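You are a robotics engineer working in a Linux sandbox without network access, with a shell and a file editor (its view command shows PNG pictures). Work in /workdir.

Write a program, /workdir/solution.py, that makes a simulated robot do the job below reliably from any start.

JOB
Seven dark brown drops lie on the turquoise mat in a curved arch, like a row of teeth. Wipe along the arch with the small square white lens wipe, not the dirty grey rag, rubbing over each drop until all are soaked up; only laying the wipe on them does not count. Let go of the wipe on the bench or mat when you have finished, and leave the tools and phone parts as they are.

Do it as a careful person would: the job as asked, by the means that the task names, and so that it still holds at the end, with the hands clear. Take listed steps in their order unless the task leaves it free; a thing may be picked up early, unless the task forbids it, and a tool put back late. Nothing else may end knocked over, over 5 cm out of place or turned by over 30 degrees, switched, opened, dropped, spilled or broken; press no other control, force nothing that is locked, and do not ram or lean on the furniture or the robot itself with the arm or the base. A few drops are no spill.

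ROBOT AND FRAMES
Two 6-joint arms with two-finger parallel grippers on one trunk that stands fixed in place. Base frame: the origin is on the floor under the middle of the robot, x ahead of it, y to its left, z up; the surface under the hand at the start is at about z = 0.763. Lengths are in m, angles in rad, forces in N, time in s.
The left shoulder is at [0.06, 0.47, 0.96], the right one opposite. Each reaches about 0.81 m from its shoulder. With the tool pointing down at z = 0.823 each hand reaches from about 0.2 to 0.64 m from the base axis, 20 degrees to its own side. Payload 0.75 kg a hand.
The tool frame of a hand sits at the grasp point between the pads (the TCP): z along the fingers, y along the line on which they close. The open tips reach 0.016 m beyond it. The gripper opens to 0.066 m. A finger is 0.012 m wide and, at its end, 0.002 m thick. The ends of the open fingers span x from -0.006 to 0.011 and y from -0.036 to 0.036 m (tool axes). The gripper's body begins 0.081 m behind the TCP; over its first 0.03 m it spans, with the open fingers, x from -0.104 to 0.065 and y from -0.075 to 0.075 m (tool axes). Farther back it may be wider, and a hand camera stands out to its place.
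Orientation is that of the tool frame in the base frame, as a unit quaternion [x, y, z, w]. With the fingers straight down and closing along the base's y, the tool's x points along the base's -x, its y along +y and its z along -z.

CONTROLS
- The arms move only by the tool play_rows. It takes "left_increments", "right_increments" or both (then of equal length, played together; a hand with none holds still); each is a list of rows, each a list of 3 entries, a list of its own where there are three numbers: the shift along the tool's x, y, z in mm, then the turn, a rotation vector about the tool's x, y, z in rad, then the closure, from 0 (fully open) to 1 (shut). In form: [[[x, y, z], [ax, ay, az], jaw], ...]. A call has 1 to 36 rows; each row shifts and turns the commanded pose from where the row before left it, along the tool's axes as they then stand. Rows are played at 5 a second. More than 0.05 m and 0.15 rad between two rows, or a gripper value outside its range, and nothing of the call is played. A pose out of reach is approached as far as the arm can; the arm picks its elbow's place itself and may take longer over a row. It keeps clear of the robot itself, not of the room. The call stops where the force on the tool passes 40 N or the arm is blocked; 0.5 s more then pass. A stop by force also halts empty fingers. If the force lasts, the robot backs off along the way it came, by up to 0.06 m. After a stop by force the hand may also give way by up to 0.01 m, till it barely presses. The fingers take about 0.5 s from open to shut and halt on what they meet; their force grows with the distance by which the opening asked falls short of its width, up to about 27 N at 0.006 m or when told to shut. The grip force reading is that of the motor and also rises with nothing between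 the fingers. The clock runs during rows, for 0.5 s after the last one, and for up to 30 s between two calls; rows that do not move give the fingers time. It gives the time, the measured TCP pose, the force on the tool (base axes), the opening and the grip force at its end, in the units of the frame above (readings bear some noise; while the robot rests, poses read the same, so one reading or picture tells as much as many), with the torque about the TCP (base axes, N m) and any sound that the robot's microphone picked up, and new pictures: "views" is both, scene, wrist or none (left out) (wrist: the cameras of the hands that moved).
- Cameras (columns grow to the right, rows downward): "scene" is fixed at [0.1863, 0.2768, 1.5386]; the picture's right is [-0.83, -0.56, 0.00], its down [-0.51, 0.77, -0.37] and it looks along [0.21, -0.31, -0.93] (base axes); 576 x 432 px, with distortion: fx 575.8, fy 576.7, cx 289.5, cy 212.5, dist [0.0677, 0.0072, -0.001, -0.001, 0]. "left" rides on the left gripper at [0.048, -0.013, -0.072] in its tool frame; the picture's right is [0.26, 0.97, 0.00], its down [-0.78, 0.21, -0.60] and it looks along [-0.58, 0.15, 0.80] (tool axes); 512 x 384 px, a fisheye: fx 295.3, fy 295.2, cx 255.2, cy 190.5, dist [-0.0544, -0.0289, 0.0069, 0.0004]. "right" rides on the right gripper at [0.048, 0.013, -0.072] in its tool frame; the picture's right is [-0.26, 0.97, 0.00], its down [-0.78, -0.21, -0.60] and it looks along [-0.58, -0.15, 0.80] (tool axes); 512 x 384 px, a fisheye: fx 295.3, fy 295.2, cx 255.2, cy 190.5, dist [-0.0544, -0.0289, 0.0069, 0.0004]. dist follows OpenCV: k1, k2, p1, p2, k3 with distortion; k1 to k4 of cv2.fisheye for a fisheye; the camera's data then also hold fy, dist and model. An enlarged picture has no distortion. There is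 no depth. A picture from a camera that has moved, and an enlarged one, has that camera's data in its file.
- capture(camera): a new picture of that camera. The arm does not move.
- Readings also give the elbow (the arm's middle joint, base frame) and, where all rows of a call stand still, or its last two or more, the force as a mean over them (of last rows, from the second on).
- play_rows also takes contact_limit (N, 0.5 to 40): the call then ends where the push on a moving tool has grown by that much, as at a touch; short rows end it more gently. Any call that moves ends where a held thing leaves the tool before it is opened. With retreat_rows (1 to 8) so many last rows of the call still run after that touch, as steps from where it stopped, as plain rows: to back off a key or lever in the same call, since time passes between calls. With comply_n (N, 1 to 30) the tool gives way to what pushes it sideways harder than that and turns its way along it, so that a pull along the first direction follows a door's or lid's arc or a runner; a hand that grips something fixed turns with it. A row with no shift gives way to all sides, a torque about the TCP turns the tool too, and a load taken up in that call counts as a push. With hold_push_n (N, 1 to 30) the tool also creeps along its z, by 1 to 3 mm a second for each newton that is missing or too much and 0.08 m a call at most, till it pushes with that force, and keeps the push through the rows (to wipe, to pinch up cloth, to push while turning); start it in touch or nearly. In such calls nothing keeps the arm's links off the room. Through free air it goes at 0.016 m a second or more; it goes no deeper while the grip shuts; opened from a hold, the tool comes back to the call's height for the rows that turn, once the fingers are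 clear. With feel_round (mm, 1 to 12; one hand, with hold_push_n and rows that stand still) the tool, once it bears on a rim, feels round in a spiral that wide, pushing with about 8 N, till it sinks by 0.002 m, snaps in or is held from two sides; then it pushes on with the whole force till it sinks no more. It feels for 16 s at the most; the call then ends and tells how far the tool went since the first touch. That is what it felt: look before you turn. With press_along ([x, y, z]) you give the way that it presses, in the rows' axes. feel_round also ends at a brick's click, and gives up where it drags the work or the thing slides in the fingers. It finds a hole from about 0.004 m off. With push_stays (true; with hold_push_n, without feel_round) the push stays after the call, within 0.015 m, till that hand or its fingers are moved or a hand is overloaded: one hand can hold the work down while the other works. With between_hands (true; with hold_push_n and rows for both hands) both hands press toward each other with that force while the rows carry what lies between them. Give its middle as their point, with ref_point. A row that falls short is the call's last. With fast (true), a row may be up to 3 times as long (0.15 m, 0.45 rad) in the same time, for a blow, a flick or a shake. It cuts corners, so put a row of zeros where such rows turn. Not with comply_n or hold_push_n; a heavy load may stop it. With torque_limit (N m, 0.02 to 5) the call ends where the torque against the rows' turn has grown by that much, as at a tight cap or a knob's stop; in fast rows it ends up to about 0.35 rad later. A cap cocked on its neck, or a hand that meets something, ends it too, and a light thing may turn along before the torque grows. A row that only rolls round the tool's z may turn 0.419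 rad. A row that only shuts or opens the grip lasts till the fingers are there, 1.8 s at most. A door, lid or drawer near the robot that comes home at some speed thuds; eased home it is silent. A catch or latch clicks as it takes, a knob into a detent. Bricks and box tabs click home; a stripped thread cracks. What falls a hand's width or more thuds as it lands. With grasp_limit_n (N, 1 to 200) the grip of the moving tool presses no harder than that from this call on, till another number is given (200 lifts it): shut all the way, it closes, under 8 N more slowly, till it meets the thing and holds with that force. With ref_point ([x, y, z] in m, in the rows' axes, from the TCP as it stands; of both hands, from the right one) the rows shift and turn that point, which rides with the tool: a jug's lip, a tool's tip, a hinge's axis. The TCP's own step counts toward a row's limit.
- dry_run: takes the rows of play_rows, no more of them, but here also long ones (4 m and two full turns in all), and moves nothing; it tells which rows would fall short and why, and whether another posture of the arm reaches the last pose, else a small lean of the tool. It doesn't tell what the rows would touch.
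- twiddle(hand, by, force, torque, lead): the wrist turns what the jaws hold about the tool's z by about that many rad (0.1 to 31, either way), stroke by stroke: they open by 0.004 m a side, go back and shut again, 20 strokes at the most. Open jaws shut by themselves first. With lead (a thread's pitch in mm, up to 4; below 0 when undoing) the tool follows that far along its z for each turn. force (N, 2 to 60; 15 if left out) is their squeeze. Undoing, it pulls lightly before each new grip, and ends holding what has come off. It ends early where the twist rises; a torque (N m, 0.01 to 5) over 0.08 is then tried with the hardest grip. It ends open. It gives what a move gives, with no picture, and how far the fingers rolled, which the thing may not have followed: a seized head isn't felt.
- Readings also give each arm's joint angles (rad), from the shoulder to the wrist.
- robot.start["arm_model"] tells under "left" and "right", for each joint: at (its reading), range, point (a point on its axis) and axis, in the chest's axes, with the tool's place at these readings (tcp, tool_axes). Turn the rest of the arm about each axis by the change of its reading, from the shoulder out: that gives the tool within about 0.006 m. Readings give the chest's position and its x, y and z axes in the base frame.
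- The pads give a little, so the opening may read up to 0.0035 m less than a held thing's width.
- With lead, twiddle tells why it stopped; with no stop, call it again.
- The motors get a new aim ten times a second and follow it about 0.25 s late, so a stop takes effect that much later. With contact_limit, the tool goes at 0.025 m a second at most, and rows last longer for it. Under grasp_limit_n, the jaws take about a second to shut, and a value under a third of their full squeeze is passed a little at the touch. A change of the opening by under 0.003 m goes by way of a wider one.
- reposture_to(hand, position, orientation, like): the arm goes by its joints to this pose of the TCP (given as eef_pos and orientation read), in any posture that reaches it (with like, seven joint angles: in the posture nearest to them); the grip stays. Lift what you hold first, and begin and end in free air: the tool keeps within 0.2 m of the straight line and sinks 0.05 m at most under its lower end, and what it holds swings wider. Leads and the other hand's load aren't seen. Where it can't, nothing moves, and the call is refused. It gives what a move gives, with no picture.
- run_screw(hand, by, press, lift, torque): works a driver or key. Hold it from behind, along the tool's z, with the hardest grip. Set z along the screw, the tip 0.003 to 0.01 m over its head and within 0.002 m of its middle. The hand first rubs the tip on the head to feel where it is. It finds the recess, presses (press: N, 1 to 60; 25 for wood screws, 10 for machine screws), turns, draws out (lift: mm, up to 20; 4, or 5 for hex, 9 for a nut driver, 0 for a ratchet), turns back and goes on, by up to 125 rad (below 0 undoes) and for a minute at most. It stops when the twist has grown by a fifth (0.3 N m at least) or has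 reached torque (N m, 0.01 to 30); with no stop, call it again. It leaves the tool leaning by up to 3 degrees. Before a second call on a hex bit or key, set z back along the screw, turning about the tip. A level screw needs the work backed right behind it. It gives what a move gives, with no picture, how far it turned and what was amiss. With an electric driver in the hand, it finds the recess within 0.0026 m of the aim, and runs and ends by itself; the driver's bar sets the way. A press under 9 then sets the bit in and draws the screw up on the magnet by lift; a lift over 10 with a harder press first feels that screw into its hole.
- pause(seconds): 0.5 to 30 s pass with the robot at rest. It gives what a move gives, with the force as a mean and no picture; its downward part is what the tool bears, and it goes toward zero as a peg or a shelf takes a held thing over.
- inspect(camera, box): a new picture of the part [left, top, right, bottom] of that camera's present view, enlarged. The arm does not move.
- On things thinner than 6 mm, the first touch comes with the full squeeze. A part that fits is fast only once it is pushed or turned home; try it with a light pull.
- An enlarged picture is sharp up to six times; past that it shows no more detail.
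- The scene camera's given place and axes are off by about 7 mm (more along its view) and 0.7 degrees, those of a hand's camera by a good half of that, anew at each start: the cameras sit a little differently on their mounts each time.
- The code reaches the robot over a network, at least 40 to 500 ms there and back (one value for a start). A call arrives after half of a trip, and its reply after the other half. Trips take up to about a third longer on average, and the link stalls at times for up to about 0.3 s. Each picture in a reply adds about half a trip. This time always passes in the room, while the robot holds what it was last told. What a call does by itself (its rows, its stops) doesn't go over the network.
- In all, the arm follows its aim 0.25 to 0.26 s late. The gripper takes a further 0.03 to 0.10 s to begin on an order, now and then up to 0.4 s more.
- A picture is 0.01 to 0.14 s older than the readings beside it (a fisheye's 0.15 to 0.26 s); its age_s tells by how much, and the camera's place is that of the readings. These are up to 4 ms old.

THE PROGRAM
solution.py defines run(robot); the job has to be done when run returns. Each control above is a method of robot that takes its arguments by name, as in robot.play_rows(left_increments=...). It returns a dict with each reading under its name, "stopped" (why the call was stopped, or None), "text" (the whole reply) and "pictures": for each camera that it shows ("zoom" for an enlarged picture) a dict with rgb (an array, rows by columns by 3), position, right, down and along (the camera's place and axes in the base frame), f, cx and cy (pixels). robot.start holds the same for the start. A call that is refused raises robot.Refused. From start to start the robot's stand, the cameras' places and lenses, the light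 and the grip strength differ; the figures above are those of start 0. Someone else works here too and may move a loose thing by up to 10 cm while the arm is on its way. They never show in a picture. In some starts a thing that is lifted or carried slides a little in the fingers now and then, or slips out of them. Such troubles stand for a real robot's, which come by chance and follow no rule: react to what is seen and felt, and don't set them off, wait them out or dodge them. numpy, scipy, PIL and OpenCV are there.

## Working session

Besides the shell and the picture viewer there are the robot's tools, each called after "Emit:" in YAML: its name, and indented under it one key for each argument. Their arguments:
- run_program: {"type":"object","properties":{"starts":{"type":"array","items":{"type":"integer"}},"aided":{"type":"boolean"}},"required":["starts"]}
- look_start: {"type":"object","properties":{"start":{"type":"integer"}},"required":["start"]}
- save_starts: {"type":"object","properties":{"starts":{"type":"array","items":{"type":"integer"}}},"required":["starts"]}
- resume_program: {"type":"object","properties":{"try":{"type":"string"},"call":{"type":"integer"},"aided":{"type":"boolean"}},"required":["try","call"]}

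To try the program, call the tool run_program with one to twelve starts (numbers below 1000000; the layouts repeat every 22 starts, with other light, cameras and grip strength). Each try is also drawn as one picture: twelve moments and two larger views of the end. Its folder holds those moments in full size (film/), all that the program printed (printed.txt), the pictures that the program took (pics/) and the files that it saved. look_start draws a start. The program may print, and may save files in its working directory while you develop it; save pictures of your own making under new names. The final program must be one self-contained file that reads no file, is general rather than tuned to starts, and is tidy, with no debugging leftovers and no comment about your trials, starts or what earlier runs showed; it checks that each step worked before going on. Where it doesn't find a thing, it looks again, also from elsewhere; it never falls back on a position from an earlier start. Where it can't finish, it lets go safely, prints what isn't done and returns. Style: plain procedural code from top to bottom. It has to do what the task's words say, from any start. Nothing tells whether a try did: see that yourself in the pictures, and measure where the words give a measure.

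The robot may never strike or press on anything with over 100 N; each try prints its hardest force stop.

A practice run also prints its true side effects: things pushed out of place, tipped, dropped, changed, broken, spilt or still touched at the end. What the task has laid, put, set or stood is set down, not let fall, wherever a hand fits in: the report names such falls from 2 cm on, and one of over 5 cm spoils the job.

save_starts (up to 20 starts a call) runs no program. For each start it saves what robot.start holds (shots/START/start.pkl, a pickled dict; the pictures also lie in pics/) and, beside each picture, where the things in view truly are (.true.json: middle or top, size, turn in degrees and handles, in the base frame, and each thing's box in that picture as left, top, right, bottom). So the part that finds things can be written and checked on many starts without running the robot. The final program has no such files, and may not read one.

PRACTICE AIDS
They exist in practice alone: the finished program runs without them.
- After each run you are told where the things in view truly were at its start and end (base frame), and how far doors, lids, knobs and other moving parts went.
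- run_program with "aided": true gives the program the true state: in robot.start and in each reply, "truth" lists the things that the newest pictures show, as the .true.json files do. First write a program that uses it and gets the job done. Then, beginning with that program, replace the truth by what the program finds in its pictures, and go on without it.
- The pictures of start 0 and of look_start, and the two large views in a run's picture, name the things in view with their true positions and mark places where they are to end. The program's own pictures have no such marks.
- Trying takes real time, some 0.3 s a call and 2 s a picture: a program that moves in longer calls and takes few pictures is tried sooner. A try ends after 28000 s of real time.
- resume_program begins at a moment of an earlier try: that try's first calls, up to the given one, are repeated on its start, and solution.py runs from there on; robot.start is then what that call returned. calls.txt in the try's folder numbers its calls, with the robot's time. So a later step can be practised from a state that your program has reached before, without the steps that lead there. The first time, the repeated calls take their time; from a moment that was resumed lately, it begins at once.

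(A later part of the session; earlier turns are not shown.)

```bash
cd /workdir && cat dev/chase.py && cat dev/left.py && cat dev/enh.py && cat dev/mont.py
```

```text
def puddles(pic,c,half=0.11,res=0.00033):
    n=int(2*half/res); gx,gy=np.meshgrid(c[0]+half-res*np.arange(n),c[1]+half-res*np.arange(n),indexing='ij')
    uv=project(pic,np.stack([gx,gy,np.full_like(gx,MAT_Z)],-1)).astype(np.float32)
    im=cv2.remap(pic['rgb'].astype(np.float32),uv[...,0],uv[...,1],cv2.INTER_LINEAR)
    mat=mat_mask(im); m=np.median(im[mat],0); R,G,B=im.transpose(2,0,1)
    d=((B<0.6*m[2])&(G<0.75*m[1])&(G>1.05*B)&(G>R)).astype(np.uint8)
    out=[]
    for k in cv2.findContours(cv2.morphologyEx(d,cv2.MORPH_CLOSE,np.ones((5,5))),cv2.RETR_EXTERNAL,cv2.CHAIN_APPROX_NONE)[0]:
        a=cv2.contourArea(k)*(res*1000)**2
        if a>1.5:
            M=cv2.moments(k); msk=cv2.drawContours(np.zeros_like(d),[k],-1,1,-1)
            ring=(cv2.dilate(msk,np.ones((19,19)))-cv2.dilate(msk,np.ones((7,7))))>0
            if mat[ring].mean()<0.7: continue
            col=np.median(im[(msk&d)>0],0)
            g=np.where(d>0,G,col[1])[msk>0]; od=np.mean(-2.2*np.log(g/np.median(G[ring&mat])))
            out.append((a*(od/2.55)**1.56,a,c[0]+half-res*M['m01']/M['m00'],c[1]+half-res*M['m10']/M['m00']))
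    return np.array(sorted(out,reverse=True)).reshape(-1,4)
def resample(P,step):
    P=np.asarray(P,float); s=np.r_[0,np.cumsum(np.linalg.norm(np.diff(P,axis=0),axis=1))]
    t=np.linspace(0,s[-1],max(2,int(np.ceil(s[-1]/step))+1))
    return np.stack([np.interp(t,s,P[:,k]) for k in range(P.shape[1])],-1)
def stroke(L,P,push,step=0.007,lead=0.012):
    Q=resample([tcp(L)[:2],*P],step); T=np.diff(Q,axis=0); T/=np.linalg.norm(T,axis=1)[:,None]+1e-9
    A=Q[1:]+lead*T
    R=resample([L['aim'][:2],*A],step)
    d=[[*x,0] for x in np.diff(R,axis=0)]
    for i in range(0,len(d),36):
        play(L,d[i:i+36],**(dict(hold_push_n=push) if push else {}))
        if L['now']['stopped']: break
    show('stroke err %s'%((tcp(L)[:2]-Q[-1])*1000).round(1),L)
def land(L,p,push):
    go(L,[*p,0.82],down(0)); go(L,[*p,0.792],tol=0.004); touch(L,push)
def survey(L,c,mid,off,tag):
    go(L,[c[0]-0.02,c[1]+0.12,0.92]); P=puddles(zoom(L['robot'],'scene',mid+off,0.11),mid+off); P[:,2:]-=off
    log('SURVEY',tag,'t',L['now']['time'],'vol',round(P[:,0].sum()),[[round(a),round(b),round(x,3),round(y,3)] for a,b,x,y in P.tolist()]); return P
import sys,glob,json,numpy as np,cv2
sys.path.insert(0,'/workdir/dev')
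from core import *
from PIL import Image
def lp(f):
    j=json.load(open(f[:-4]+'.json')); p={k:(np.array(v) if isinstance(v,list) else v) for k,v in j.items()}
    p['rgb']=np.array(Image.open(f).convert('RGB')); return p
def puddles(pic,c,half=0.075,res=0.00025):
    n=int(2*half/res); gx,gy=np.meshgrid(c[0]+half-res*np.arange(n),c[1]+half-res*np.arange(n),indexing='ij')
    uv=project(pic,np.stack([gx,gy,np.full_like(gx,MAT_Z)],-1)).astype(np.float32)
    im=cv2.remap(pic['rgb'].astype(np.float32),uv[...,0],uv[...,1],cv2.INTER_LINEAR)
    mat=mat_mask(im); m=np.median(im[mat],0); R,G,B=im.transpose(2,0,1)
    d=((B<0.55*m[2])&(G<0.75*m[1])&(G>1.05*B)&(G>R)).astype(np.uint8)
    out=[]
    for k in cv2.findContours(cv2.morphologyEx(d,cv2.MORPH_CLOSE,np.ones((5,5))),cv2.RETR_EXTERNAL,cv2.CHAIN_APPROX_NONE)[0]:
        a=cv2.contourArea(k)*(res*1000)**2
        if a>1.5:
            M=cv2.moments(k); msk=cv2.drawContours(np.zeros_like(d),[k],-1,1,-1)
            ring=(cv2.dilate(msk,np.ones((25,25)))-cv2.dilate(msk,np.ones((9,9))))>0
            if mat[ring].mean()<0.5: continue
            col=np.median(im[(msk&d)>0],0)
            g=np.where(d>0,G,col[1])[msk>0]; od=np.mean(-2.2*np.log(g/np.median(G[ring&mat])))
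            out.append((round(a),round(float(a*od)),col.round().astype(int).tolist(),round(float(c[0]+half-res*M['m01']/M['m00']),3),round(float(c[1]+half-res*M['m10']/M['m00']),3)))
    return out
def centre(d):
    D=find_drops(top_view(lp(d+'/pics/000_scene.png'))); return (D.min(0)+D.max(0))/2-[0.015,0]
if __name__=='__main__':
    V='-v' in sys.argv
    for d in [a for a in sys.argv[1:] if a!='-v']:
        c=centre(d)
        for f in sorted(glob.glob(d+'/pics/*zoom.png')):
            p=lp(f)
            if p['position'][2]<1.3: continue
            o=puddles(p,c); print(f,'area',sum(x[0] for x in o),'vol',sum(x[1] for x in o),o if V else len(o))
import sys,numpy as np,cv2
from PIL import Image,ImageDraw
out=sys.argv[1]; fs=sys.argv[2:]
ims=[np.array(Image.open(f).convert('RGB')).astype(np.float32) for f in fs]
T=[]
for a,f in zip(ims,fs):
    R,G,B=a.transpose(2,0,1); mat=((G>1.5*R)&(B>1.5*R)&(B>0.95*G)&(G>90))
    yy,xx=np.mgrid[:a.shape[0],:a.shape[1]]/500.
    X=np.stack([xx**i*yy**j for i in range(4) for j in range(4-i)],-1)
    w=mat.copy()
    for _ in range(4):
        co=np.linalg.lstsq(X[w],a[w],rcond=None)[0]; bg=X@co
        w=mat&(a[...,2]>0.985*bg[...,2])&(a[...,2]<1.04*bg[...,2])
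    r=cv2.GaussianBlur(a/np.maximum(bg,1).astype(np.float32),(0,0),0.8)
    im=Image.fromarray(np.clip(200+(r-1)*1100,0,255).astype(np.uint8)); ImageDraw.Draw(im).text((4,4),f[-30:],fill=(255,0,0)); T.append(im)
w,h=T[0].size; c=min(3,len(T)); M=Image.new('RGB',(w*c,h*((len(T)+c-1)//c)))
for k,t in enumerate(T): M.paste(t,(w*(k%c),h*(k//c)))
M.save(out)
import sys,glob
from PIL import Image, ImageDraw
out=sys.argv[1]; cols=int(sys.argv[2]); fs=sys.argv[3:]
ims=[Image.open(f).convert('RGB') for f in fs]
w=max(i.width for i in ims); h=max(i.height for i in ims)
M=Image.new('RGB',(w*cols,h*((len(ims)+cols-1)//cols)))
for k,(i,f) in enumerate(zip(ims,fs)):
    ImageDraw.Draw(i).text((4,4),'/'.join(f.split('/')[-3:]).replace('pics/',''),fill=(255,255,0))
    M.paste(i,(w*(k%cols),h*(k//cols)))
if M.width>2000: M=M.resize((2000,int(M.height*2000/M.width)),Image.LANCZOS)
M.save(out)
```

Emit:
run_program:
  starts: [0,7,10,31,18,5]

```text
start 0: the program ran to its end; ended at 77 s after 44 calls; force stops 0; side effects: wipe is still touched; picture: runs/019_start0/film.png
truly, at the start (base frame, m): lens wipe middle [0.39, 0.19, 0.764], its own corners [[0.365, 0.242, 0.767], [0.343, 0.156, 0.763], [0.415, 0.139, 0.764], [0.436, 0.224, 0.766]], 100% lying open; film tab middle [0.397, 0.286, 0.76], turned -90.0 degrees; new screen middle [0.443, 0.33, 0.769], turned -178.0 degrees; backlight panel middle [0.426, 0.325, 0.761], turned -177.0 degrees; open phone frame middle [0.435, 0.328, 0.765], turned 179.0 degrees; contact strip middle [0.344, 0.377, 0.76], turned -90.0 degrees; contact strip middle [0.338, 0.379, 0.76], turned -90.0 degrees; tape wad middle [0.341, 0.392, 0.761], turned -90.0 degrees; charging port flex middle [0.484, 0.216, 0.766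], turned -118.0 degrees; toothbrush head middle [0.473, 0.194, 0.769], turned -43.0 degrees; steel spatula middle [0.358, -0.104, 0.765], turned 54.0 degrees; black tweezers arm middle [0.396, -0.099, 0.767], turned to 3.0 degrees (shut 3.0, open 0.0); black tweezers middle [0.403, -0.095, 0.764], turned 29.0 degrees; glue syringe plunger middle [0.417, -0.108, 0.766], slid to 0.0 (shut 0.0, open 0.019); circuit strip middle [0.516, 0.183, 0.763], turned -90.0 degrees; keypad phone middle [0.561, 0.324, 0.767], turned -94.0 degrees
truly, at the end (base frame, m): lens wipe middle [0.384, 0.191, 0.831], its own corners [[0.379, 0.224, 0.8], [0.342, 0.171, 0.849], [0.409, 0.17, 0.838], [0.419, 0.208, 0.813]], 50% lying open; toothbrush head middle [0.473, 0.194, 0.769], turned -43.0 degrees; charging port flex middle [0.484, 0.216, 0.766], turned -118.0 degrees; film tab middle [0.397, 0.286, 0.76], turned -90.0 degrees; circuit strip middle [0.516, 0.183, 0.763], turned -90.0 degrees; lens ring middle [0.519, 0.213, 0.764], turned -90.0 degrees; backlight panel middle [0.426, 0.325, 0.761], turned -177.0 degrees; round pry pick middle [0.513, 0.138, 0.764], turned -90.0 degrees; open phone frame middle [0.435, 0.328, 0.765], turned 179.0 degrees; new screen middle [0.443, 0.33, 0.769], turned -178.0 degrees; camera bezel middle [0.497, 0.104, 0.764], turned -90.0 degrees; plastic shim middle [0.52, 0.118, 0.764], turned -90.0 degrees; warranty label middle [0.546, 0.184, 0.763], turned -90.0 degrees; antenna strip middle [0.539, 0.15, 0.763], turned -90.0 degrees; earthing clip middle [0.546, 0.166, 0.766], turned -90.0 degrees; connector cover middle [0.549, 0.199, 0.763], turned -90.0 degrees
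truly, parts that move: black tweezers arm turns from 3 (shut) to 0 (open) degrees: 3 at the start, 3 to 3 on the way, 3 at the end; glue syringe plunger slides from 0 (shut) to 19 (open) mm: 0 at the start, 0 to 0 on the way, 0 at the end; spray pump slides from 0 (shut) to 6 (open) mm: -0 at the start, -0 to -0 on the way, -0 at the end; laminator lid turns from 0 (shut) to 100 (open) degrees: -0 at the start, -0 to -0 on the way, -0 at the end; laminator power switch turns from -12 (shut) to 12 (open) degrees: -12 at the start, -12 to -12 on the way, -12 at the end; hash key slides from 0 (shut) to 1 (open) mm: -0 at the start, -0 to -0 on the way, -0 at the end; nine key slides from 0 (shut) to 1 (open) mm: -0 at the start, -0 to -0 on the way, -0 at the end

start 7: the program ran to its end; ended at 30 s after 21 calls; force stops 0; side effects: wipe is still touched; picture: runs/019_start7/film.png
truly, at the start (base frame, m): lens wipe middle [0.34, 0.24, 0.764], its own corners [[0.315, 0.292, 0.767], [0.293, 0.206, 0.763], [0.365, 0.189, 0.764], [0.386, 0.274, 0.766]], 100% lying open; steel spatula middle [0.308, -0.054, 0.765], turned 54.0 degrees; black tweezers arm middle [0.346, -0.049, 0.767], turned to 3.0 degrees (shut 3.0, open 0.0); black tweezers middle [0.353, -0.045, 0.764], turned 29.0 degrees; glue syringe plunger middle [0.367, -0.058, 0.766], slid to 0.0 (shut 0.0, open 0.019); laminator lid middle [0.386, 0.602, 0.861], turned to -0.0 degrees (shut 0.0, open 100.0); glue syringe middle [0.399, -0.039, 0.766], turned -150.0 degrees; glue crumb middle [0.297, -0.119, 0.764], turned -90.0 degrees; new screen middle [0.393, 0.38, 0.769], turned -178.0 degrees; steel spudger middle [0.392, -0.08, 0.766], turned 23.0 degrees; open phone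 frame middle [0.385, 0.378, 0.765], turned 179.0 degrees; backlight panel middle [0.377, 0.375, 0.761], turned -177.0 degrees; spray pump middle [0.585, 0.427, 0.924], slid to -0.0 (shut 0.0, open 0.006); flux syringe plunger middle [0.337, -0.14, 0.766], slid to 0.0 (shut 0.0, open 0.019); tape wad middle [0.291, 0.442, 0.761], turned -90.0 degrees; flux syringe middle [0.374, -0.129, 0.766], turned -164.0 degrees
truly, at the end (base frame, m): lens wipe middle [0.333, 0.234, 0.829], its own corners [[0.324, 0.26, 0.801], [0.292, 0.217, 0.818], [0.36, 0.202, 0.835], [0.367, 0.249, 0.814]], 52% lying open; toothbrush head middle [0.423, 0.244, 0.769], turned -43.0 degrees; charging port flex middle [0.434, 0.266, 0.766], turned -118.0 degrees; film tab middle [0.347, 0.336, 0.76], turned -90.0 degrees; circuit strip middle [0.466, 0.233, 0.763], turned -90.0 degrees; round pry pick middle [0.463, 0.188, 0.764], turned -90.0 degrees; backlight panel middle [0.377, 0.375, 0.761], turned -177.0 degrees; camera bezel middle [0.447, 0.154, 0.764], turned -90.0 degrees; open phone frame middle [0.385, 0.378, 0.765], turned 179.0 degrees; new screen middle [0.393, 0.38, 0.769], turned -178.0 degrees; plastic shim middle [0.47, 0.168, 0.764], turned -90.0 degrees; antenna strip middle [0.489, 0.2, 0.763], turned -90.0 degrees; warranty label middle [0.496, 0.234, 0.763], turned -90.0 degrees; connector cover middle [0.499, 0.249, 0.763], turned -90.0 degrees; plastic disc middle [0.441, 0.12, 0.763], turned -90.0 degrees; button flex middle [0.504, 0.237, 0.763], turned -90.0 degrees
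truly, parts that move: black tweezers arm turns from 3 (shut) to 0 (open) degrees: 3 at the start, 3 to 3 on the way, 3 at the end; glue syringe plunger slides from 0 (shut) to 19 (open) mm: 0 at the start, 0 to 0 on the way, 0 at the end; laminator lid turns from 0 (shut) to 100 (open) degrees: -0 at the start, -0 to -0 on the way, -0 at the end; spray pump slides from 0 (shut) to 6 (open) mm: -0 at the start, -0 to -0 on the way, -0 at the end; flux syringe plunger slides from 0 (shut) to 19 (open) mm: 0 at the start, 0 to 0 on the way, 0 at the end; hash key slides from 0 (shut) to 1 (open) mm: -0 at the start, -0 to -0 on the way, -0 at the end; nine key slides from 0 (shut) to 1 (open) mm: -0 at the start, -0 to -0 on the way, -0 at the end; six key slides from 0 (shut) to 1 (open) mm: -0 at the start, -0 to -0 on the way, -0 at the end

start 10: the program ran to its end; ended at 39 s after 32 calls; force stops 0; side effects: wipe is still touched; picture: runs/019_start10/film.png
truly, at the start (base frame, m): lens wipe middle [0.34, 0.24, 0.764], its own corners [[0.315, 0.292, 0.767], [0.293, 0.206, 0.763], [0.365, 0.189, 0.764], [0.386, 0.274, 0.766]], 100% lying open; laminator lid middle [0.386, 0.602, 0.861], turned to -0.0 degrees (shut 0.0, open 100.0); steel spatula middle [0.308, -0.054, 0.765], turned 54.0 degrees; black tweezers arm middle [0.346, -0.049, 0.767], turned to 3.0 degrees (shut 3.0, open 0.0); black tweezers middle [0.353, -0.045, 0.764], turned 29.0 degrees; glue syringe plunger middle [0.367, -0.058, 0.766], slid to 0.0 (shut 0.0, open 0.019); glue syringe middle [0.399, -0.039, 0.766], turned -150.0 degrees; vacuum laminator middle [0.385, 0.602, 0.806], turned -90.0 degrees; laminator power switch middle [0.247, 0.575, 0.809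], turned to -12.0 degrees (shut -12.0, open 12.0); tape wad middle [0.291, 0.442, 0.761], turned -90.0 degrees; new screen middle [0.393, 0.38, 0.769], turned -178.0 degrees; glue crumb middle [0.297, -0.119, 0.764], turned -90.0 degrees; steel spudger middle [0.392, -0.08, 0.766], turned 23.0 degrees; open phone frame middle [0.385, 0.378, 0.765], turned 179.0 degrees; tape scrap middle [0.44, -0.014, 0.763], turned -90.0 degrees; backlight panel middle [0.377, 0.375, 0.761], turned -177.0 degrees
truly, at the end (base frame, m): lens wipe middle [0.339, 0.235, 0.844], its own corners [[0.327, 0.276, 0.851], [0.309, 0.205, 0.871], [0.37, 0.205, 0.846], [0.372, 0.258, 0.826]], 66% lying open; toothbrush head middle [0.423, 0.244, 0.769], turned -43.0 degrees; charging port flex middle [0.434, 0.266, 0.766], turned -118.0 degrees; film tab middle [0.347, 0.336, 0.76], turned -90.0 degrees; frame clip middle [0.441, 0.277, 0.765], turned -90.0 degrees; circuit strip middle [0.466, 0.233, 0.763], turned -90.0 degrees; lens ring middle [0.469, 0.263, 0.764], turned -90.0 degrees; round pry pick middle [0.463, 0.188, 0.764], turned -90.0 degrees; backlight panel middle [0.377, 0.375, 0.761], turned -177.0 degrees; camera bezel middle [0.447, 0.154, 0.764], turned -90.0 degrees; open phone frame middle [0.385, 0.378, 0.765], turned 179.0 degrees; new screen middle [0.393, 0.38, 0.769], turned -178.0 degrees; plastic shim middle [0.47, 0.168, 0.764], turned -90.0 degrees; warranty label middle [0.496, 0.234, 0.763], turned -90.0 degrees; antenna strip middle [0.489, 0.2, 0.763], turned -90.0 degrees; earthing clip middle [0.496, 0.216, 0.766], turned -90.0 degrees
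truly, parts that move: laminator lid turns from 0 (shut) to 100 (open) degrees: -0 at the start, -0 to -0 on the way, -0 at the end; black tweezers arm turns from 3 (shut) to 0 (open) degrees: 3 at the start, 3 to 3 on the way, 3 at the end; glue syringe plunger slides from 0 (shut) to 19 (open) mm: 0 at the start, 0 to 0 on the way, 0 at the end; laminator power switch turns from -12 (shut) to 12 (open) degrees: -12 at the start, -12 to -12 on the way, -12 at the end; spray pump slides from 0 (shut) to 6 (open) mm: -0 at the start, -0 to -0 on the way, -0 at the end

start 31: the program ran to its end; ended at 29 s after 21 calls; force stops 0; side effects: wipe is still touched; picture: runs/019_start31/film.png
truly, at the start (base frame, m): lens wipe middle [0.39, 0.19, 0.764], its own corners [[0.365, 0.242, 0.767], [0.343, 0.157, 0.763], [0.415, 0.139, 0.764], [0.436, 0.224, 0.766]], 100% lying open; contact strip middle [0.343, 0.377, 0.76], turned -90.0 degrees; contact strip middle [0.338, 0.379, 0.76], turned -90.0 degrees; tape wad middle [0.341, 0.392, 0.761], turned -90.0 degrees; new screen middle [0.442, 0.33, 0.769], turned -178.0 degrees; open phone frame middle [0.435, 0.328, 0.765], turned 179.0 degrees; backlight panel middle [0.426, 0.325, 0.761], turned -177.0 degrees; film tab middle [0.397, 0.286, 0.76], turned -90.0 degrees; laminator lid middle [0.436, 0.552, 0.861], turned to -0.0 degrees (shut 0.0, open 100.0); laminator power switch middle [0.297, 0.525, 0.809], turned to -12.0 degrees (shut -12.0, open 12.0); vacuum laminator middle [0.435, 0.552, 0.806], turned -90.0 degrees; foil scrap middle [0.532, 0.389, 0.76], turned -90.0 degrees; plastic spacer middle [0.537, 0.399, 0.761], turned -90.0 degrees; spray pump middle [0.635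, 0.377, 0.924], slid to -0.0 (shut 0.0, open 0.006); charging port flex middle [0.484, 0.216, 0.766], turned -118.0 degrees; okay key middle [0.562, 0.336, 0.774], slid to -0.0 (shut 0.0, open 0.001)
truly, at the end (base frame, m): lens wipe middle [0.366, 0.182, 0.816], its own corners [[0.347, 0.218, 0.794], [0.33, 0.166, 0.842], [0.392, 0.152, 0.825], [0.403, 0.185, 0.783]], 44% lying open; film tab middle [0.397, 0.286, 0.76], turned -90.0 degrees; toothbrush head middle [0.473, 0.194, 0.769], turned -43.0 degrees; circuit strip middle [0.516, 0.183, 0.763], turned -90.0 degrees; backlight panel middle [0.426, 0.325, 0.761], turned -177.0 degrees; round pry pick middle [0.513, 0.138, 0.764], turned -90.0 degrees; camera bezel middle [0.497, 0.104, 0.764], turned -90.0 degrees; open phone frame middle [0.435, 0.328, 0.765], turned 179.0 degrees; new screen middle [0.442, 0.33, 0.769], turned -178.0 degrees; plastic shim middle [0.52, 0.118, 0.764], turned -90.0 degrees; plastic disc middle [0.491, 0.07, 0.763], turned -90.0 degrees; antenna strip middle [0.539, 0.15, 0.763], turned -90.0 degrees; warranty label middle [0.546, 0.184, 0.763], turned -90.0 degrees; pull tab middle [0.521, 0.098, 0.763], turned -90.0 degrees; connector cover middle [0.549, 0.199, 0.763], turned -90.0 degrees; plastic clip middle [0.546, 0.133, 0.764], turned -90.0 degrees
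truly, parts that move: laminator lid turns from 0 (shut) to 100 (open) degrees: -0 at the start, -0 to -0 on the way, -0 at the end; laminator power switch turns from -12 (shut) to 12 (open) degrees: -12 at the start, -12 to -12 on the way, -12 at the end; spray pump slides from 0 (shut) to 6 (open) mm: -0 at the start, -0 to -0 on the way, -0 at the end; okay key slides from 0 (shut) to 1 (open) mm: -0 at the start, -0 to -0 on the way, -0 at the end; hash key slides from 0 (shut) to 1 (open) mm: -0 at the start, -0 to -0 on the way, -0 at the end; nine key slides from 0 (shut) to 1 (open) mm: -0 at the start, -0 to -0 on the way, -0 at the end

start 18: the program ran to its end; ended at 32 s after 21 calls; force stops 0; side effects: wipe is still touched; picture: runs/019_start18/film.png
truly, at the start (base frame, m): lens wipe middle [0.39, 0.24, 0.764], its own corners [[0.365, 0.292, 0.767], [0.343, 0.207, 0.763], [0.415, 0.189, 0.764], [0.436, 0.274, 0.766]], 100% lying open; tape wad middle [0.341, 0.442, 0.761], turned -90.0 degrees; new screen middle [0.442, 0.38, 0.769], turned -178.0 degrees; film tab middle [0.397, 0.336, 0.76], turned -90.0 degrees; backlight panel middle [0.426, 0.375, 0.761], turned -177.0 degrees; open phone frame middle [0.435, 0.378, 0.765], turned 179.0 degrees; laminator power switch middle [0.297, 0.575, 0.809], turned to -12.0 degrees (shut -12.0, open 12.0); laminator lid middle [0.436, 0.602, 0.861], turned to -0.0 degrees (shut 0.0, open 100.0); charging port flex middle [0.484, 0.266, 0.766], turned -118.0 degrees; vacuum laminator middle [0.435, 0.602, 0.806], turned -90.0 degrees; laminator start button middle [0.3, 0.62, 0.81], slid to -0.0 (shut 0.0, open 0.002); frame clip middle [0.491, 0.277, 0.765], turned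 -90.0 degrees; steel spatula middle [0.358, -0.054, 0.765], turned 54.0 degrees; spray pump middle [0.635, 0.427, 0.924], slid to -0.0 (shut 0.0, open 0.006); toothbrush head middle [0.473, 0.244, 0.769], turned -43.0 degrees; black tweezers arm middle [0.396, -0.049, 0.767], turned to 3.0 degrees (shut 3.0, open 0.0)
truly, at the end (base frame, m): lens wipe middle [0.381, 0.237, 0.827], its own corners [[0.374, 0.271, 0.813], [0.34, 0.215, 0.833], [0.405, 0.209, 0.834], [0.415, 0.256, 0.806]], 51% lying open; side key middle [0.447, 0.287, 0.766], turned -90.0 degrees; toothbrush head middle [0.473, 0.244, 0.769], turned -43.0 degrees; charging port flex middle [0.484, 0.266, 0.766], turned -118.0 degrees; film tab middle [0.397, 0.336, 0.76], turned -90.0 degrees; frame clip middle [0.491, 0.277, 0.765], turned -90.0 degrees; circuit strip middle [0.516, 0.233, 0.763], turned -90.0 degrees; lens ring middle [0.519, 0.263, 0.764], turned -90.0 degrees; backlight panel middle [0.426, 0.375, 0.761], turned -177.0 degrees; round pry pick middle [0.513, 0.188, 0.764], turned -90.0 degrees; open phone frame middle [0.435, 0.378, 0.765], turned 179.0 degrees; camera bezel middle [0.497, 0.154, 0.764], turned -90.0 degrees; new screen middle [0.442, 0.38, 0.769], turned -178.0 degrees; plastic shim middle [0.52, 0.168, 0.764], turned -90.0 degrees; antenna strip middle [0.539, 0.2, 0.763], turned -90.0 degrees; plastic disc middle [0.491, 0.12, 0.763], turned -90.0 degrees
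truly, parts that move: laminator power switch turns from -12 (shut) to 12 (open) degrees: -12 at the start, -12 to -12 on the way, -12 at the end; laminator lid turns from 0 (shut) to 100 (open) degrees: -0 at the start, -0 to -0 on the way, -0 at the end; laminator start button slides from 0 (shut) to 2 (open) mm: -0 at the start, -0 to -0 on the way, -0 at the end; spray pump slides from 0 (shut) to 6 (open) mm: -0 at the start, -0 to -0 on the way, -0 at the end; black tweezers arm turns from 3 (shut) to 0 (open) degrees: 3 at the start, 3 to 3 on the way, 3 at the end

start 5: the program ran to its end; ended at 25 s after 21 calls; force stops 0; side effects: wipe is still touched; picture: runs/019_start5/film.png
truly, at the start (base frame, m): lens wipe middle [0.39, 0.24, 0.764], its own corners [[0.365, 0.292, 0.767], [0.343, 0.206, 0.763], [0.415, 0.189, 0.764], [0.436, 0.274, 0.766]], 100% lying open; laminator lid middle [0.436, 0.602, 0.861], turned to -0.0 degrees (shut 0.0, open 100.0); tape wad middle [0.341, 0.442, 0.761], turned -90.0 degrees; laminator power switch middle [0.297, 0.575, 0.809], turned to -12.0 degrees (shut -12.0, open 12.0); contact strip middle [0.344, 0.427, 0.76], turned -90.0 degrees; contact strip middle [0.338, 0.429, 0.76], turned -90.0 degrees; new screen middle [0.443, 0.38, 0.769], turned -178.0 degrees; open phone frame middle [0.435, 0.378, 0.765], turned 179.0 degrees; backlight panel middle [0.427, 0.375, 0.761], turned -177.0 degrees; vacuum laminator middle [0.435, 0.602, 0.806], turned -90.0 degrees; film tab middle [0.397, 0.336, 0.76], turned -90.0 degrees; spray pump middle [0.635, 0.427, 0.924], slid to -0.0 (shut 0.0, open 0.006); steel spatula middle [0.358, -0.054, 0.765], turned 54.0 degrees; black tweezers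 arm middle [0.396, -0.049, 0.767], turned to 3.0 degrees (shut 3.0, open 0.0); black tweezers middle [0.403, -0.045, 0.764], turned 29.0 degrees; foil scrap middle [0.532, 0.439, 0.76], turned -90.0 degrees
truly, at the end (base frame, m): lens wipe middle [0.366, 0.227, 0.812], its own corners [[0.334, 0.243, 0.773], [0.335, 0.208, 0.837], [0.389, 0.202, 0.836], [0.407, 0.236, 0.779]], 38% lying open; toothbrush head middle [0.473, 0.244, 0.769], turned -43.0 degrees; film tab middle [0.397, 0.336, 0.76], turned -90.0 degrees; charging port flex middle [0.484, 0.266, 0.766], turned -118.0 degrees; circuit strip middle [0.516, 0.233, 0.763], turned -90.0 degrees; camera bezel middle [0.497, 0.154, 0.764], turned -90.0 degrees; round pry pick middle [0.513, 0.188, 0.764], turned -90.0 degrees; lens ring middle [0.519, 0.263, 0.764], turned -90.0 degrees; backlight panel middle [0.427, 0.375, 0.761], turned -177.0 degrees; open phone frame middle [0.435, 0.378, 0.765], turned 179.0 degrees; new screen middle [0.443, 0.38, 0.769], turned -178.0 degrees; plastic shim middle [0.52, 0.168, 0.764], turned -90.0 degrees; plastic disc middle [0.491, 0.12, 0.763], turned -90.0 degrees; antenna strip middle [0.539, 0.2, 0.763], turned -90.0 degrees; pull tab middle [0.521, 0.147, 0.763], turned -90.0 degrees; warranty label middle [0.546, 0.234, 0.763], turned -90.0 degrees
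truly, parts that move: laminator lid turns from 0 (shut) to 100 (open) degrees: -0 at the start, -0 to -0 on the way, -0 at the end; laminator power switch turns from -12 (shut) to 12 (open) degrees: -12 at the start, -12 to -12 on the way, -12 at the end; spray pump slides from 0 (shut) to 6 (open) mm: -0 at the start, -0 to -0 on the way, -0 at the end; black tweezers arm turns from 3 (shut) to 0 (open) degrees: 3 at the start, 3 to 3 on the way, 3 at the end; nine key slides from 0 (shut) to 1 (open) mm: -0 at the start, -0 to -0 on the way, -0 at the end; hash key slides from 0 (shut) to 1 (open) mm: -0 at the start, -0 to -0 on the way, -0 at the end; six key slides from 0 (shut) to 1 (open) mm: -0 at the start, -0 to -0 on the way, -0 at the end; three key slides from 0 (shut) to 1 (open) mm: -0 at the start, -0 to -0 on the way, -0 at the end
```

```bash
cd /workdir && for s in 0 7 10 31 18 5; do echo "== $s"; grep -E "PINCH|picked|shift|wipe" runs/019_start$s/log.txt | cut -c1-260; done; echo; cat runs/019_start0/log.txt | cut -c1-220 | tail -45; python dev/mont.py /tmp/m.png 3 $(for s in 0 7 10 31 18 5; do ls runs/019_start$s/pics/*zoom.png | tail -1; done)
```

```text
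== 0
seen [[0.399, 0.1109], [0.4228, 0.1033], [0.4379, 0.0863], [0.4423, 0.0626], [0.4344, 0.0411], [0.4171, 0.0244], [0.3936, 0.0209]] shift [-0.0067, -0.0053] from 6
wipe [0.3892, 0.1897] hand camera [0.3923, 0.1969]
PINCH 0 False 0.0 19.0
wipe [0.3892, 0.1897] hand camera [0.3898, 0.1979]
PINCH 0.05 False 0.0001 20.8
wipe [0.3892, 0.1897] hand camera [0.3872, 0.1991]
PINCH -0.05 True 0.0017 6.4
picked True
== 7
seen [[0.3475, 0.1588], [0.3734, 0.1529], [0.3912, 0.1366], [0.3989, 0.1116], [0.3917, 0.0876], [0.3748, 0.0687], [0.3499, 0.0628]] shift [0.0106, -0.0047] from 7
wipe [0.3452, 0.2413] hand camera [0.3464, 0.2421]
PINCH 0 True 0.0016 21.8
picked True
== 10
seen [[0.3519, 0.1604], [0.3788, 0.1533], [0.3969, 0.1363], [0.4038, 0.1103], [0.3955, 0.0859], [0.3747, 0.0677], [0.3508, 0.0613]] shift [0.0161, 0.0056] from 7
wipe [0.3479, 0.2409] hand camera [0.3503, 0.2447]
PINCH 0 False 0.0 17.1
wipe [0.3479, 0.2409] hand camera [0.3491, 0.243]
PINCH 0.05 True 0.0014 24.3
picked True
== 31
seen [[0.3905, 0.0999], [0.4151, 0.094], [0.4323, 0.0787], [0.4406, 0.0554], [0.4353, 0.0322], [0.4201, 0.0127], [0.3961, 0.0058]] shift [0.0004, 0.0101] from 7
wipe [0.3859, 0.1851] hand camera [0.3873, 0.1807]
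PINCH 0 True 0.0018 31.4
picked True
== 18
seen [[0.3949, 0.1578], [0.4198, 0.1512], [0.4374, 0.1351], [0.4448, 0.1105], [0.4381, 0.0873], [0.4215, 0.0679], [0.397, 0.062]] shift [0.0073, 0.0079] from 7
wipe [0.3889, 0.24] hand camera [0.3905, 0.2407]
PINCH 0 True 0.002 2.5
picked True
== 5
seen [[0.3861, 0.1461], [0.4108, 0.1423], [0.4283, 0.1283], [0.4368, 0.1054], [0.4342, 0.083], [0.4205, 0.0627], [0.3972, 0.0544]] shift [-0.0145, -0.0043] from 4
wipe [0.3809, 0.2313] hand camera [0.3844, 0.2315]
PINCH 0 True 0.0017 33.2
picked True

    7 {} t 2.2 [0.1928, -0.1773, 1.0473] [-3.0, -3.0, 3.0] F [5.9, 13.8, 5.1] open 0.066 0.0  
    5 {} t 4.2 [0.3613, 0.4189, 0.9968] [-1.0, 1.0, 3.0] F [13.4, -3.5, 1.6] open 0.0657 0.0  
arch [[0.3999, 0.1164], [0.4259, 0.1095], [0.4433, 0.0927], [0.4503, 0.0677], [0.443, 0.044], [0.4257, 0.0246], [0.4004, 0.0191]]
    13 {} t 10.1 [0.4231, 0.0731, 0.9106] [-1.0, -5.0, -2.0] F [-17.3, 19.6, -4.1] open 0.0657 0.1  
    5 {} t 12.1 [0.4247, 0.0676, 0.8218] [-3.0, 0.0, -8.0] F [5.4, -4.7, 4.9] open 0.0657 0.1  
seen [[0.399, 0.1109], [0.4228, 0.1033], [0.4379, 0.0863], [0.4423, 0.0626], [0.4344, 0.0411], [0.4171, 0.0244], [0.3936, 0.0209]] shift [-0.0067, -0.0053] from 6
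    4 {} t 17.0 [0.4196, 0.0725, 0.8468] [2.0, -5.0, 22.0] F [-1.5, 2.0, -8.3] open 0.0657 0.0  
    5 {} t 19.0 [0.3945, 0.1892, 0.8588] [-0.0, 0.0, 10.0] F [13.5, -12.5, -2.8] open 0.0657 0.0  
wipe [0.3892, 0.1897] hand camera [0.3923, 0.1969]
    2 {} t 23.1 [0.3974, 0.1865, 0.8222] [-4.0, -1.0, -8.0] F [4.3, -2.6, 5.8] open 0.0459 0.0  
    3 {} t 24.7 [0.3988, 0.1849, 0.7883] [-6.0, 1.0, -7.0] F [4.0, -2.2, 5.5] open 0.0459 0.0  
    3 {'hold_push_n': 4} t 26.5 [0.3987, 0.1847, 0.7815] [-6.0, 1.0, -0.0] F [3.5, -2.2, 5.2] open 0.0459 0.0  
    3 {'hold_push_n': 4} t 28.1 [0.3986, 0.1848, 0.7795] [-5.0, 1.0, -8.0] F [1.1, -0.9, 13.6] open 0.0463 0.8  
    3 {'hold_push_n': 4} t 29.8 [0.3985, 0.1849, 0.7794] [-5.0, 1.0, -10.0] F [-0.7, 0.3, 9.1] open 0.0464 0.8  
    3 {} t 31.6 [0.3985, 0.1847, 0.7787] [-5.0, 1.0, -9.0] F [5.7, -2.8, 5.3] open 0.0 19.3  
    3 {} t 33.2 [0.3908, 0.1905, 0.8054] [2.0, -5.0, 9.0] F [3.8, -2.5, -9.0] open 0.0 19.0  
PINCH 0 False 0.0 19.0
    4 {} t 35.0 [0.3899, 0.1901, 0.858] [3.0, -4.0, 11.0] F [-1.6, 1.5, -8.8] open 0.0656 0.1  
    1 {} t 36.2 [0.3916, 0.1911, 0.8606] [3.0, -1.0, 8.0] F [8.3, -8.6, -4.8] open 0.0656 0.1  
wipe [0.3892, 0.1897] hand camera [0.3898, 0.1979]
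    2 {} t 40.4 [0.3957, 0.1836, 0.825] [-3.0, 2.0, -11.0] F [3.0, -2.8, 5.3] open 0.0458 0.0  
    3 {} t 42.0 [0.3971, 0.1829, 0.7915] [-4.0, 3.0, -10.0] F [2.8, -3.1, 6.1] open 0.0458 0.1  
    3 {'hold_push_n': 4} t 43.6 [0.3969, 0.1829, 0.785] [-4.0, 3.0, -4.0] F [3.3, -4.3, 5.3] open 0.0458 0.0  
    3 {'hold_push_n': 4} t 45.2 [0.3973, 0.183, 0.7805] [-4.0, 3.0, -5.0] F [0.9, -0.4, 10.5] open 0.0461 0.8  
    3 {'hold_push_n': 4} t 46.9 [0.3973, 0.183, 0.7804] [-4.0, 3.0, -10.0] F [0.3, 0.9, 9.0] open 0.046 0.5  
    3 {} t 48.7 [0.3965, 0.1832, 0.7787] [-3.0, 2.0, -8.0] F [-2.8, 1.9, 4.2] open 0.0001 21.1  
    3 {} t 50.3 [0.389, 0.1884, 0.8034] [4.0, -3.0, 11.0] F [-2.6, 1.1, -9.5] open 0.0001 20.8  
PINCH 0.05 False 0.0001 20.8
    4 {} t 52.1 [0.39, 0.1885, 0.8583] [3.0, -3.0, 11.0] F [-2.4, 1.3, -9.2] open 0.0659 0.0  
    1 {} t 53.5 [0.393, 0.1933, 0.8624] [1.0, -4.0, 7.0] F [-3.6, 4.5, -7.4] open 0.0659 0.0  
wipe [0.3892, 0.1897] hand camera [0.3872, 0.1991]
    2 {} t 57.6 [0.3952, 0.1864, 0.8231] [-2.0, -1.0, -9.0] F [-5.3, 5.1, 3.8] open 0.0459 0.1  
    3 {} t 59.2 [0.397, 0.1845, 0.7921] [-4.0, 1.0, -11.0] F [4.0, -2.6, 5.2] open 0.0459 0.0  
    3 {'hold_push_n': 4} t 60.9 [0.3969, 0.1844, 0.7849] [-4.0, 1.0, -4.0] F [1.7, -2.2, 5.0] open 0.0459 0.1  
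    3 {'hold_push_n': 4} t 62.5 [0.3966, 0.1844, 0.7792] [-3.0, 1.0, -4.0] F [3.6, -2.9, 8.9] open 0.0457 0.1  
    3 {'hold_push_n': 4} t 64.1 [0.3967, 0.1843, 0.779] [-4.0, 1.0, -10.0] F [3.4, -2.2, 11.4] open 0.046 0.0  
    3 {} t 70.5 [0.3965, 0.1831, 0.7789] [-3.0, 3.0, -10.0] F [0.4, -3.1, 8.9] open 0.0018 6.4  
    4 {} t 72.3 [0.3885, 0.1911, 0.8016] [5.0, -5.0, 12.0] F [-2.5, 1.3, -8.4] open 0.0017 6.4  
PINCH -0.05 True 0.0017 6.4
picked True
    6 {} t 74.7 [0.3852, 0.1969, 0.8439] [-0.0, -1.0, 6.0] F [12.8, -7.2, -7.8] open 0.0017 5.5  
```

View /tmp/m.png

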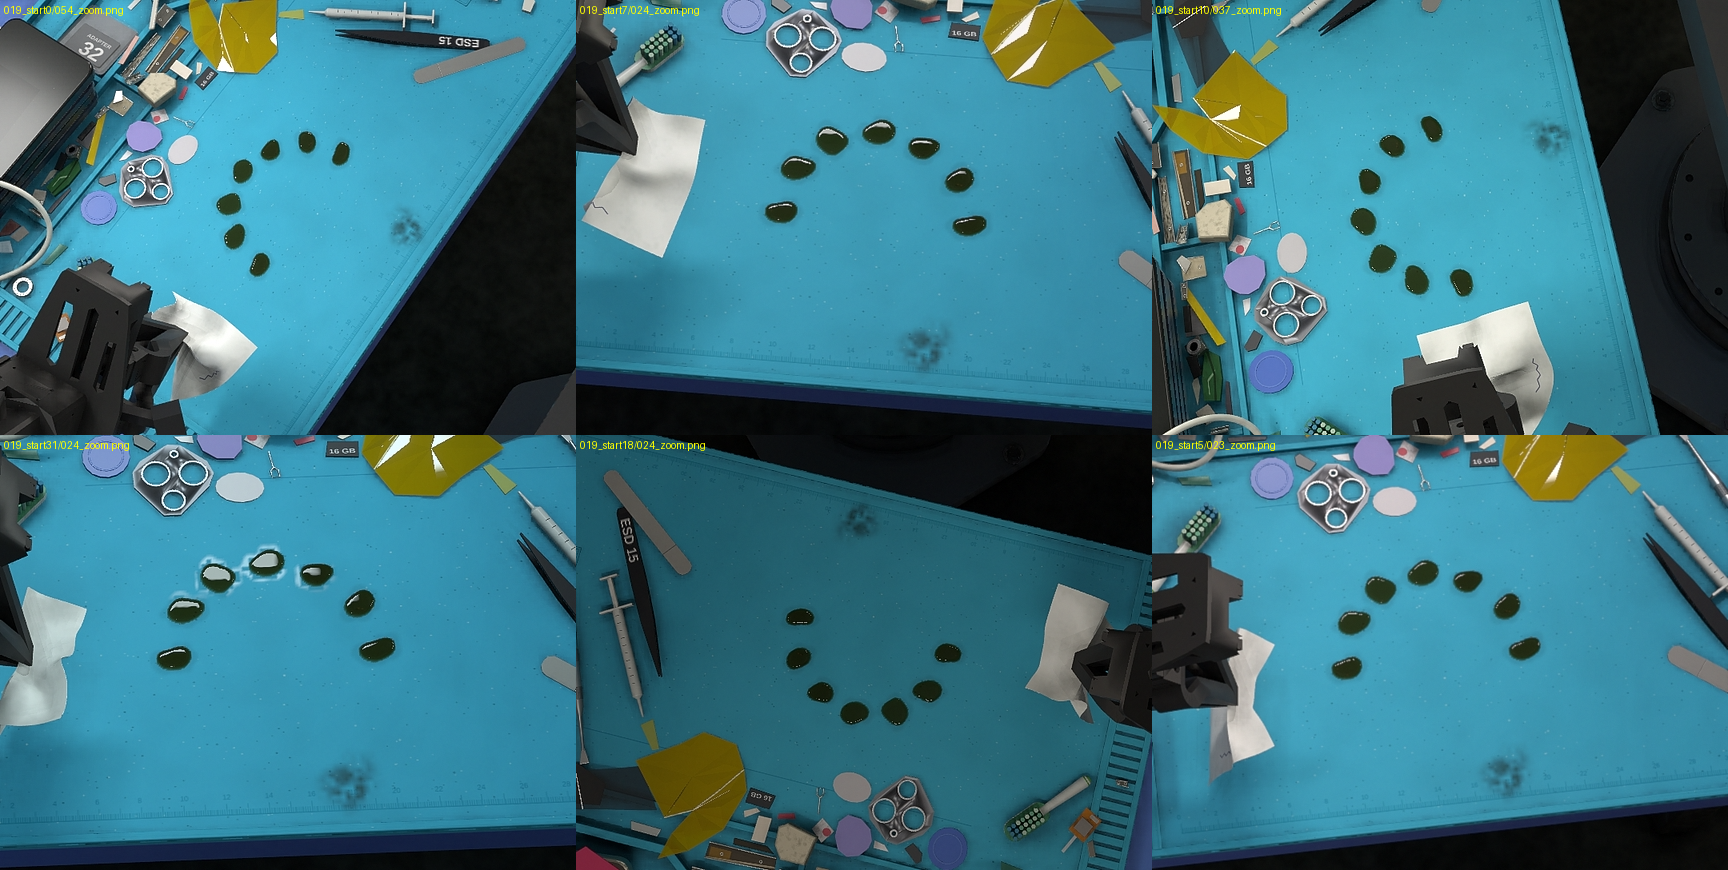

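```bash
cd /workdir && cat dev/e10.py; echo ------; cat dev/e12.py; ls runs/015_start1 runs/015_start1/pics runs/018_start2/pics; grep -E "SURVEY" runs/015_start*/log.txt runs/016_start1/log.txt runs/017_start2/log.txt runs/018_start2/log.txt | cut -c1-260
```

```text
def run(robot):
    L=new_arm(robot,'left'); L['jaw']=1.0
    c=np.array([0.34,0.24]); mid=np.array([0.345,0.14]); off=np.array([0.0115,-0.0146])
    P=survey(L,c,mid,off,'start')
    def near(P,p):
        Q=P[P[:,0]>0.3*P[0,0]]; return Q[np.argmin(np.linalg.norm(Q[:,2:]-p,axis=1)),2:]
    p=near(P,[0.3275,0.157]); u=np.array([0,1.])
    land(L,p-0.025*u,2); stroke(L,[p+0.05*u],2,step=0.002); robot.capture(camera='left'); lift(L,0.05); P=survey(L,c,mid,off,'slow')
    p=near(P,p+0.02*u)
    land(L,p-0.025*u,2); stroke(L,[p+0.05*u],2,step=0.009); lift(L,0.05); P=survey(L,c,mid,off,'quick')
    p=near(P,p+0.02*u)
    land(L,p,2); t=np.linspace(0,1,200)[:,None]; a=t*2*np.pi*5
    stroke(L,p+0.012*np.minimum(1,8*t)*np.hstack([np.cos(a),np.sin(a)])+t*np.array([-0.03,0]),2,lead=0.008); lift(L,0.05); P=survey(L,c,mid,off,'circles')
    p=near(P,[0.3965,0.117])
    land(L,p,2); robot.capture(camera='left')
    for k in range(5):
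        lift(L,0.015); go(L,[*p,0.787],tol=0.004); touch(L,2,first=4)
    lift(L,0.05); P=survey(L,c,mid,off,'dab')
    p=near(P,[0.3965,0.117]); u=np.array([-1.,0])
    land(L,p-0.015*u,2); stroke(L,[p+0.06*u],2,step=0.003); robot.capture(camera='left'); lift(L,0.05); P=survey(L,c,mid,off,'slow -x')
------
def run(robot):
    L=new_arm(robot,'left'); L['jaw']=1.0; L['aim']+=[-0.0019,-0.0043,-0.0018]; L['axes']=down(0); z=0.7925
    robot.capture(camera='left')
    R=resample([L['aim'],*[[*p,z] for p in [(0.416,0.025),(0.405,0.01),(0.385,0.003),(0.365,0.01),(0.352,0.03),(0.35,0.06)]]],0.004); d=list(np.diff(R,axis=0))
    log(len(d))
    for i in range(0,len(d),36):
        r=play(L,d[i:i+36]); log(r['text']); log([k for k in r])
runs/015_start1:
calls.txt
film
film.png
log.txt
pics
printed.txt
solution.py

runs/015_start1/pics:
000_left.json
000_left.png
000_right.json
000_right.png
000_scene.json
000_scene.png
005_right.json
005_right.png
024_zoom.json
024_zoom.png
027_zoom.json
027_zoom.png
030_zoom.json
030_zoom.png
051_zoom.json
051_zoom.png
054_zoom.json
054_zoom.png
072_zoom.json
072_zoom.png
076_zoom.json
076_zoom.png
093_zoom.json
093_zoom.png
097_zoom.json
097_zoom.png
112_zoom.json
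112_zoom.png
115_zoom.json
115_zoom.png

runs/018_start2/pics:
040_zoom.json
040_zoom.png
041_left.json
041_left.png
runs/016_start1/log.txt:SURVEY start t 42.9 vol 277 [[98, 208, 0.396, 0.117], [97, 176, 0.327, 0.156], [71, 253, 0.436, 0.235], [8, 18, 0.354, 0.077], [3, 7, 0.375, 0.066]]
runs/016_start1/log.txt:SURVEY slow t 66.1 vol 223 [[100, 208, 0.396, 0.117], [72, 252, 0.436, 0.235], [27, 57, 0.33, 0.157], [14, 27, 0.314, 0.213], [8, 17, 0.354, 0.077], [3, 8, 0.375, 0.066]]
runs/016_start1/log.txt:SURVEY quick t 80.8 vol 181 [[72, 252, 0.436, 0.235], [54, 142, 0.396, 0.116], [26, 56, 0.33, 0.157], [13, 25, 0.314, 0.213], [8, 18, 0.354, 0.077], [3, 10, 0.376, 0.139], [3, 7, 0.377, 0.16], [2, 6, 0.375, 0.066]]
runs/016_start1/log.txt:SURVEY circles t 98.3 vol 153 [[72, 253, 0.436, 0.235], [26, 56, 0.33, 0.157], [25, 79, 0.396, 0.116], [13, 26, 0.314, 0.213], [8, 17, 0.354, 0.077], [4, 14, 0.376, 0.14], [3, 8, 0.378, 0.16], [2, 6, 0.375, 0.066]]
runs/016_start1/log.txt:SURVEY dab t 137.8 vol 192 [[72, 253, 0.436, 0.235], [62, 158, 0.396, 0.116], [26, 56, 0.33, 0.157], [13, 25, 0.314, 0.213], [8, 17, 0.354, 0.077], [6, 17, 0.376, 0.14], [3, 8, 0.378, 0.16], [2, 6, 0.375, 0.066]]
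runs/016_start1/log.txt:SURVEY slow -x t 156.4 vol 176 [[72, 251, 0.436, 0.235], [43, 118, 0.396, 0.116], [26, 56, 0.33, 0.157], [13, 26, 0.314, 0.213], [8, 18, 0.354, 0.077], [6, 17, 0.376, 0.14], [3, 9, 0.378, 0.16], [3, 10, 0.356, 0.112], [2, 6, 0.375, 0.06
runs/017_start2/log.txt:SURVEY U t 57.1 vol 203 [[57, 80, 0.398, 0.184], [54, 131, 0.444, 0.113], [25, 162, 0.483, 0.234], [21, 40, 0.423, 0.182], [18, 45, 0.423, 0.14], [13, 31, 0.425, 0.16], [9, 28, 0.44, 0.051], [7, 18, 0.426, 0.063]]
runs/017_start2/log.txt:SURVEY back t 83.7 vol 188 [[59, 80, 0.398, 0.184], [33, 90, 0.444, 0.114], [25, 165, 0.484, 0.234], [23, 40, 0.423, 0.182], [20, 50, 0.423, 0.139], [13, 30, 0.424, 0.16], [9, 29, 0.44, 0.052], [7, 17, 0.426, 0.063]]
runs/017_start2/log.txt:SURVEY back2 t 109.6 vol 183 [[58, 80, 0.398, 0.184], [33, 93, 0.445, 0.115], [23, 41, 0.423, 0.182], [20, 52, 0.423, 0.14], [19, 148, 0.483, 0.234], [13, 30, 0.424, 0.16], [9, 28, 0.44, 0.051], [7, 17, 0.426, 0.063]]
```

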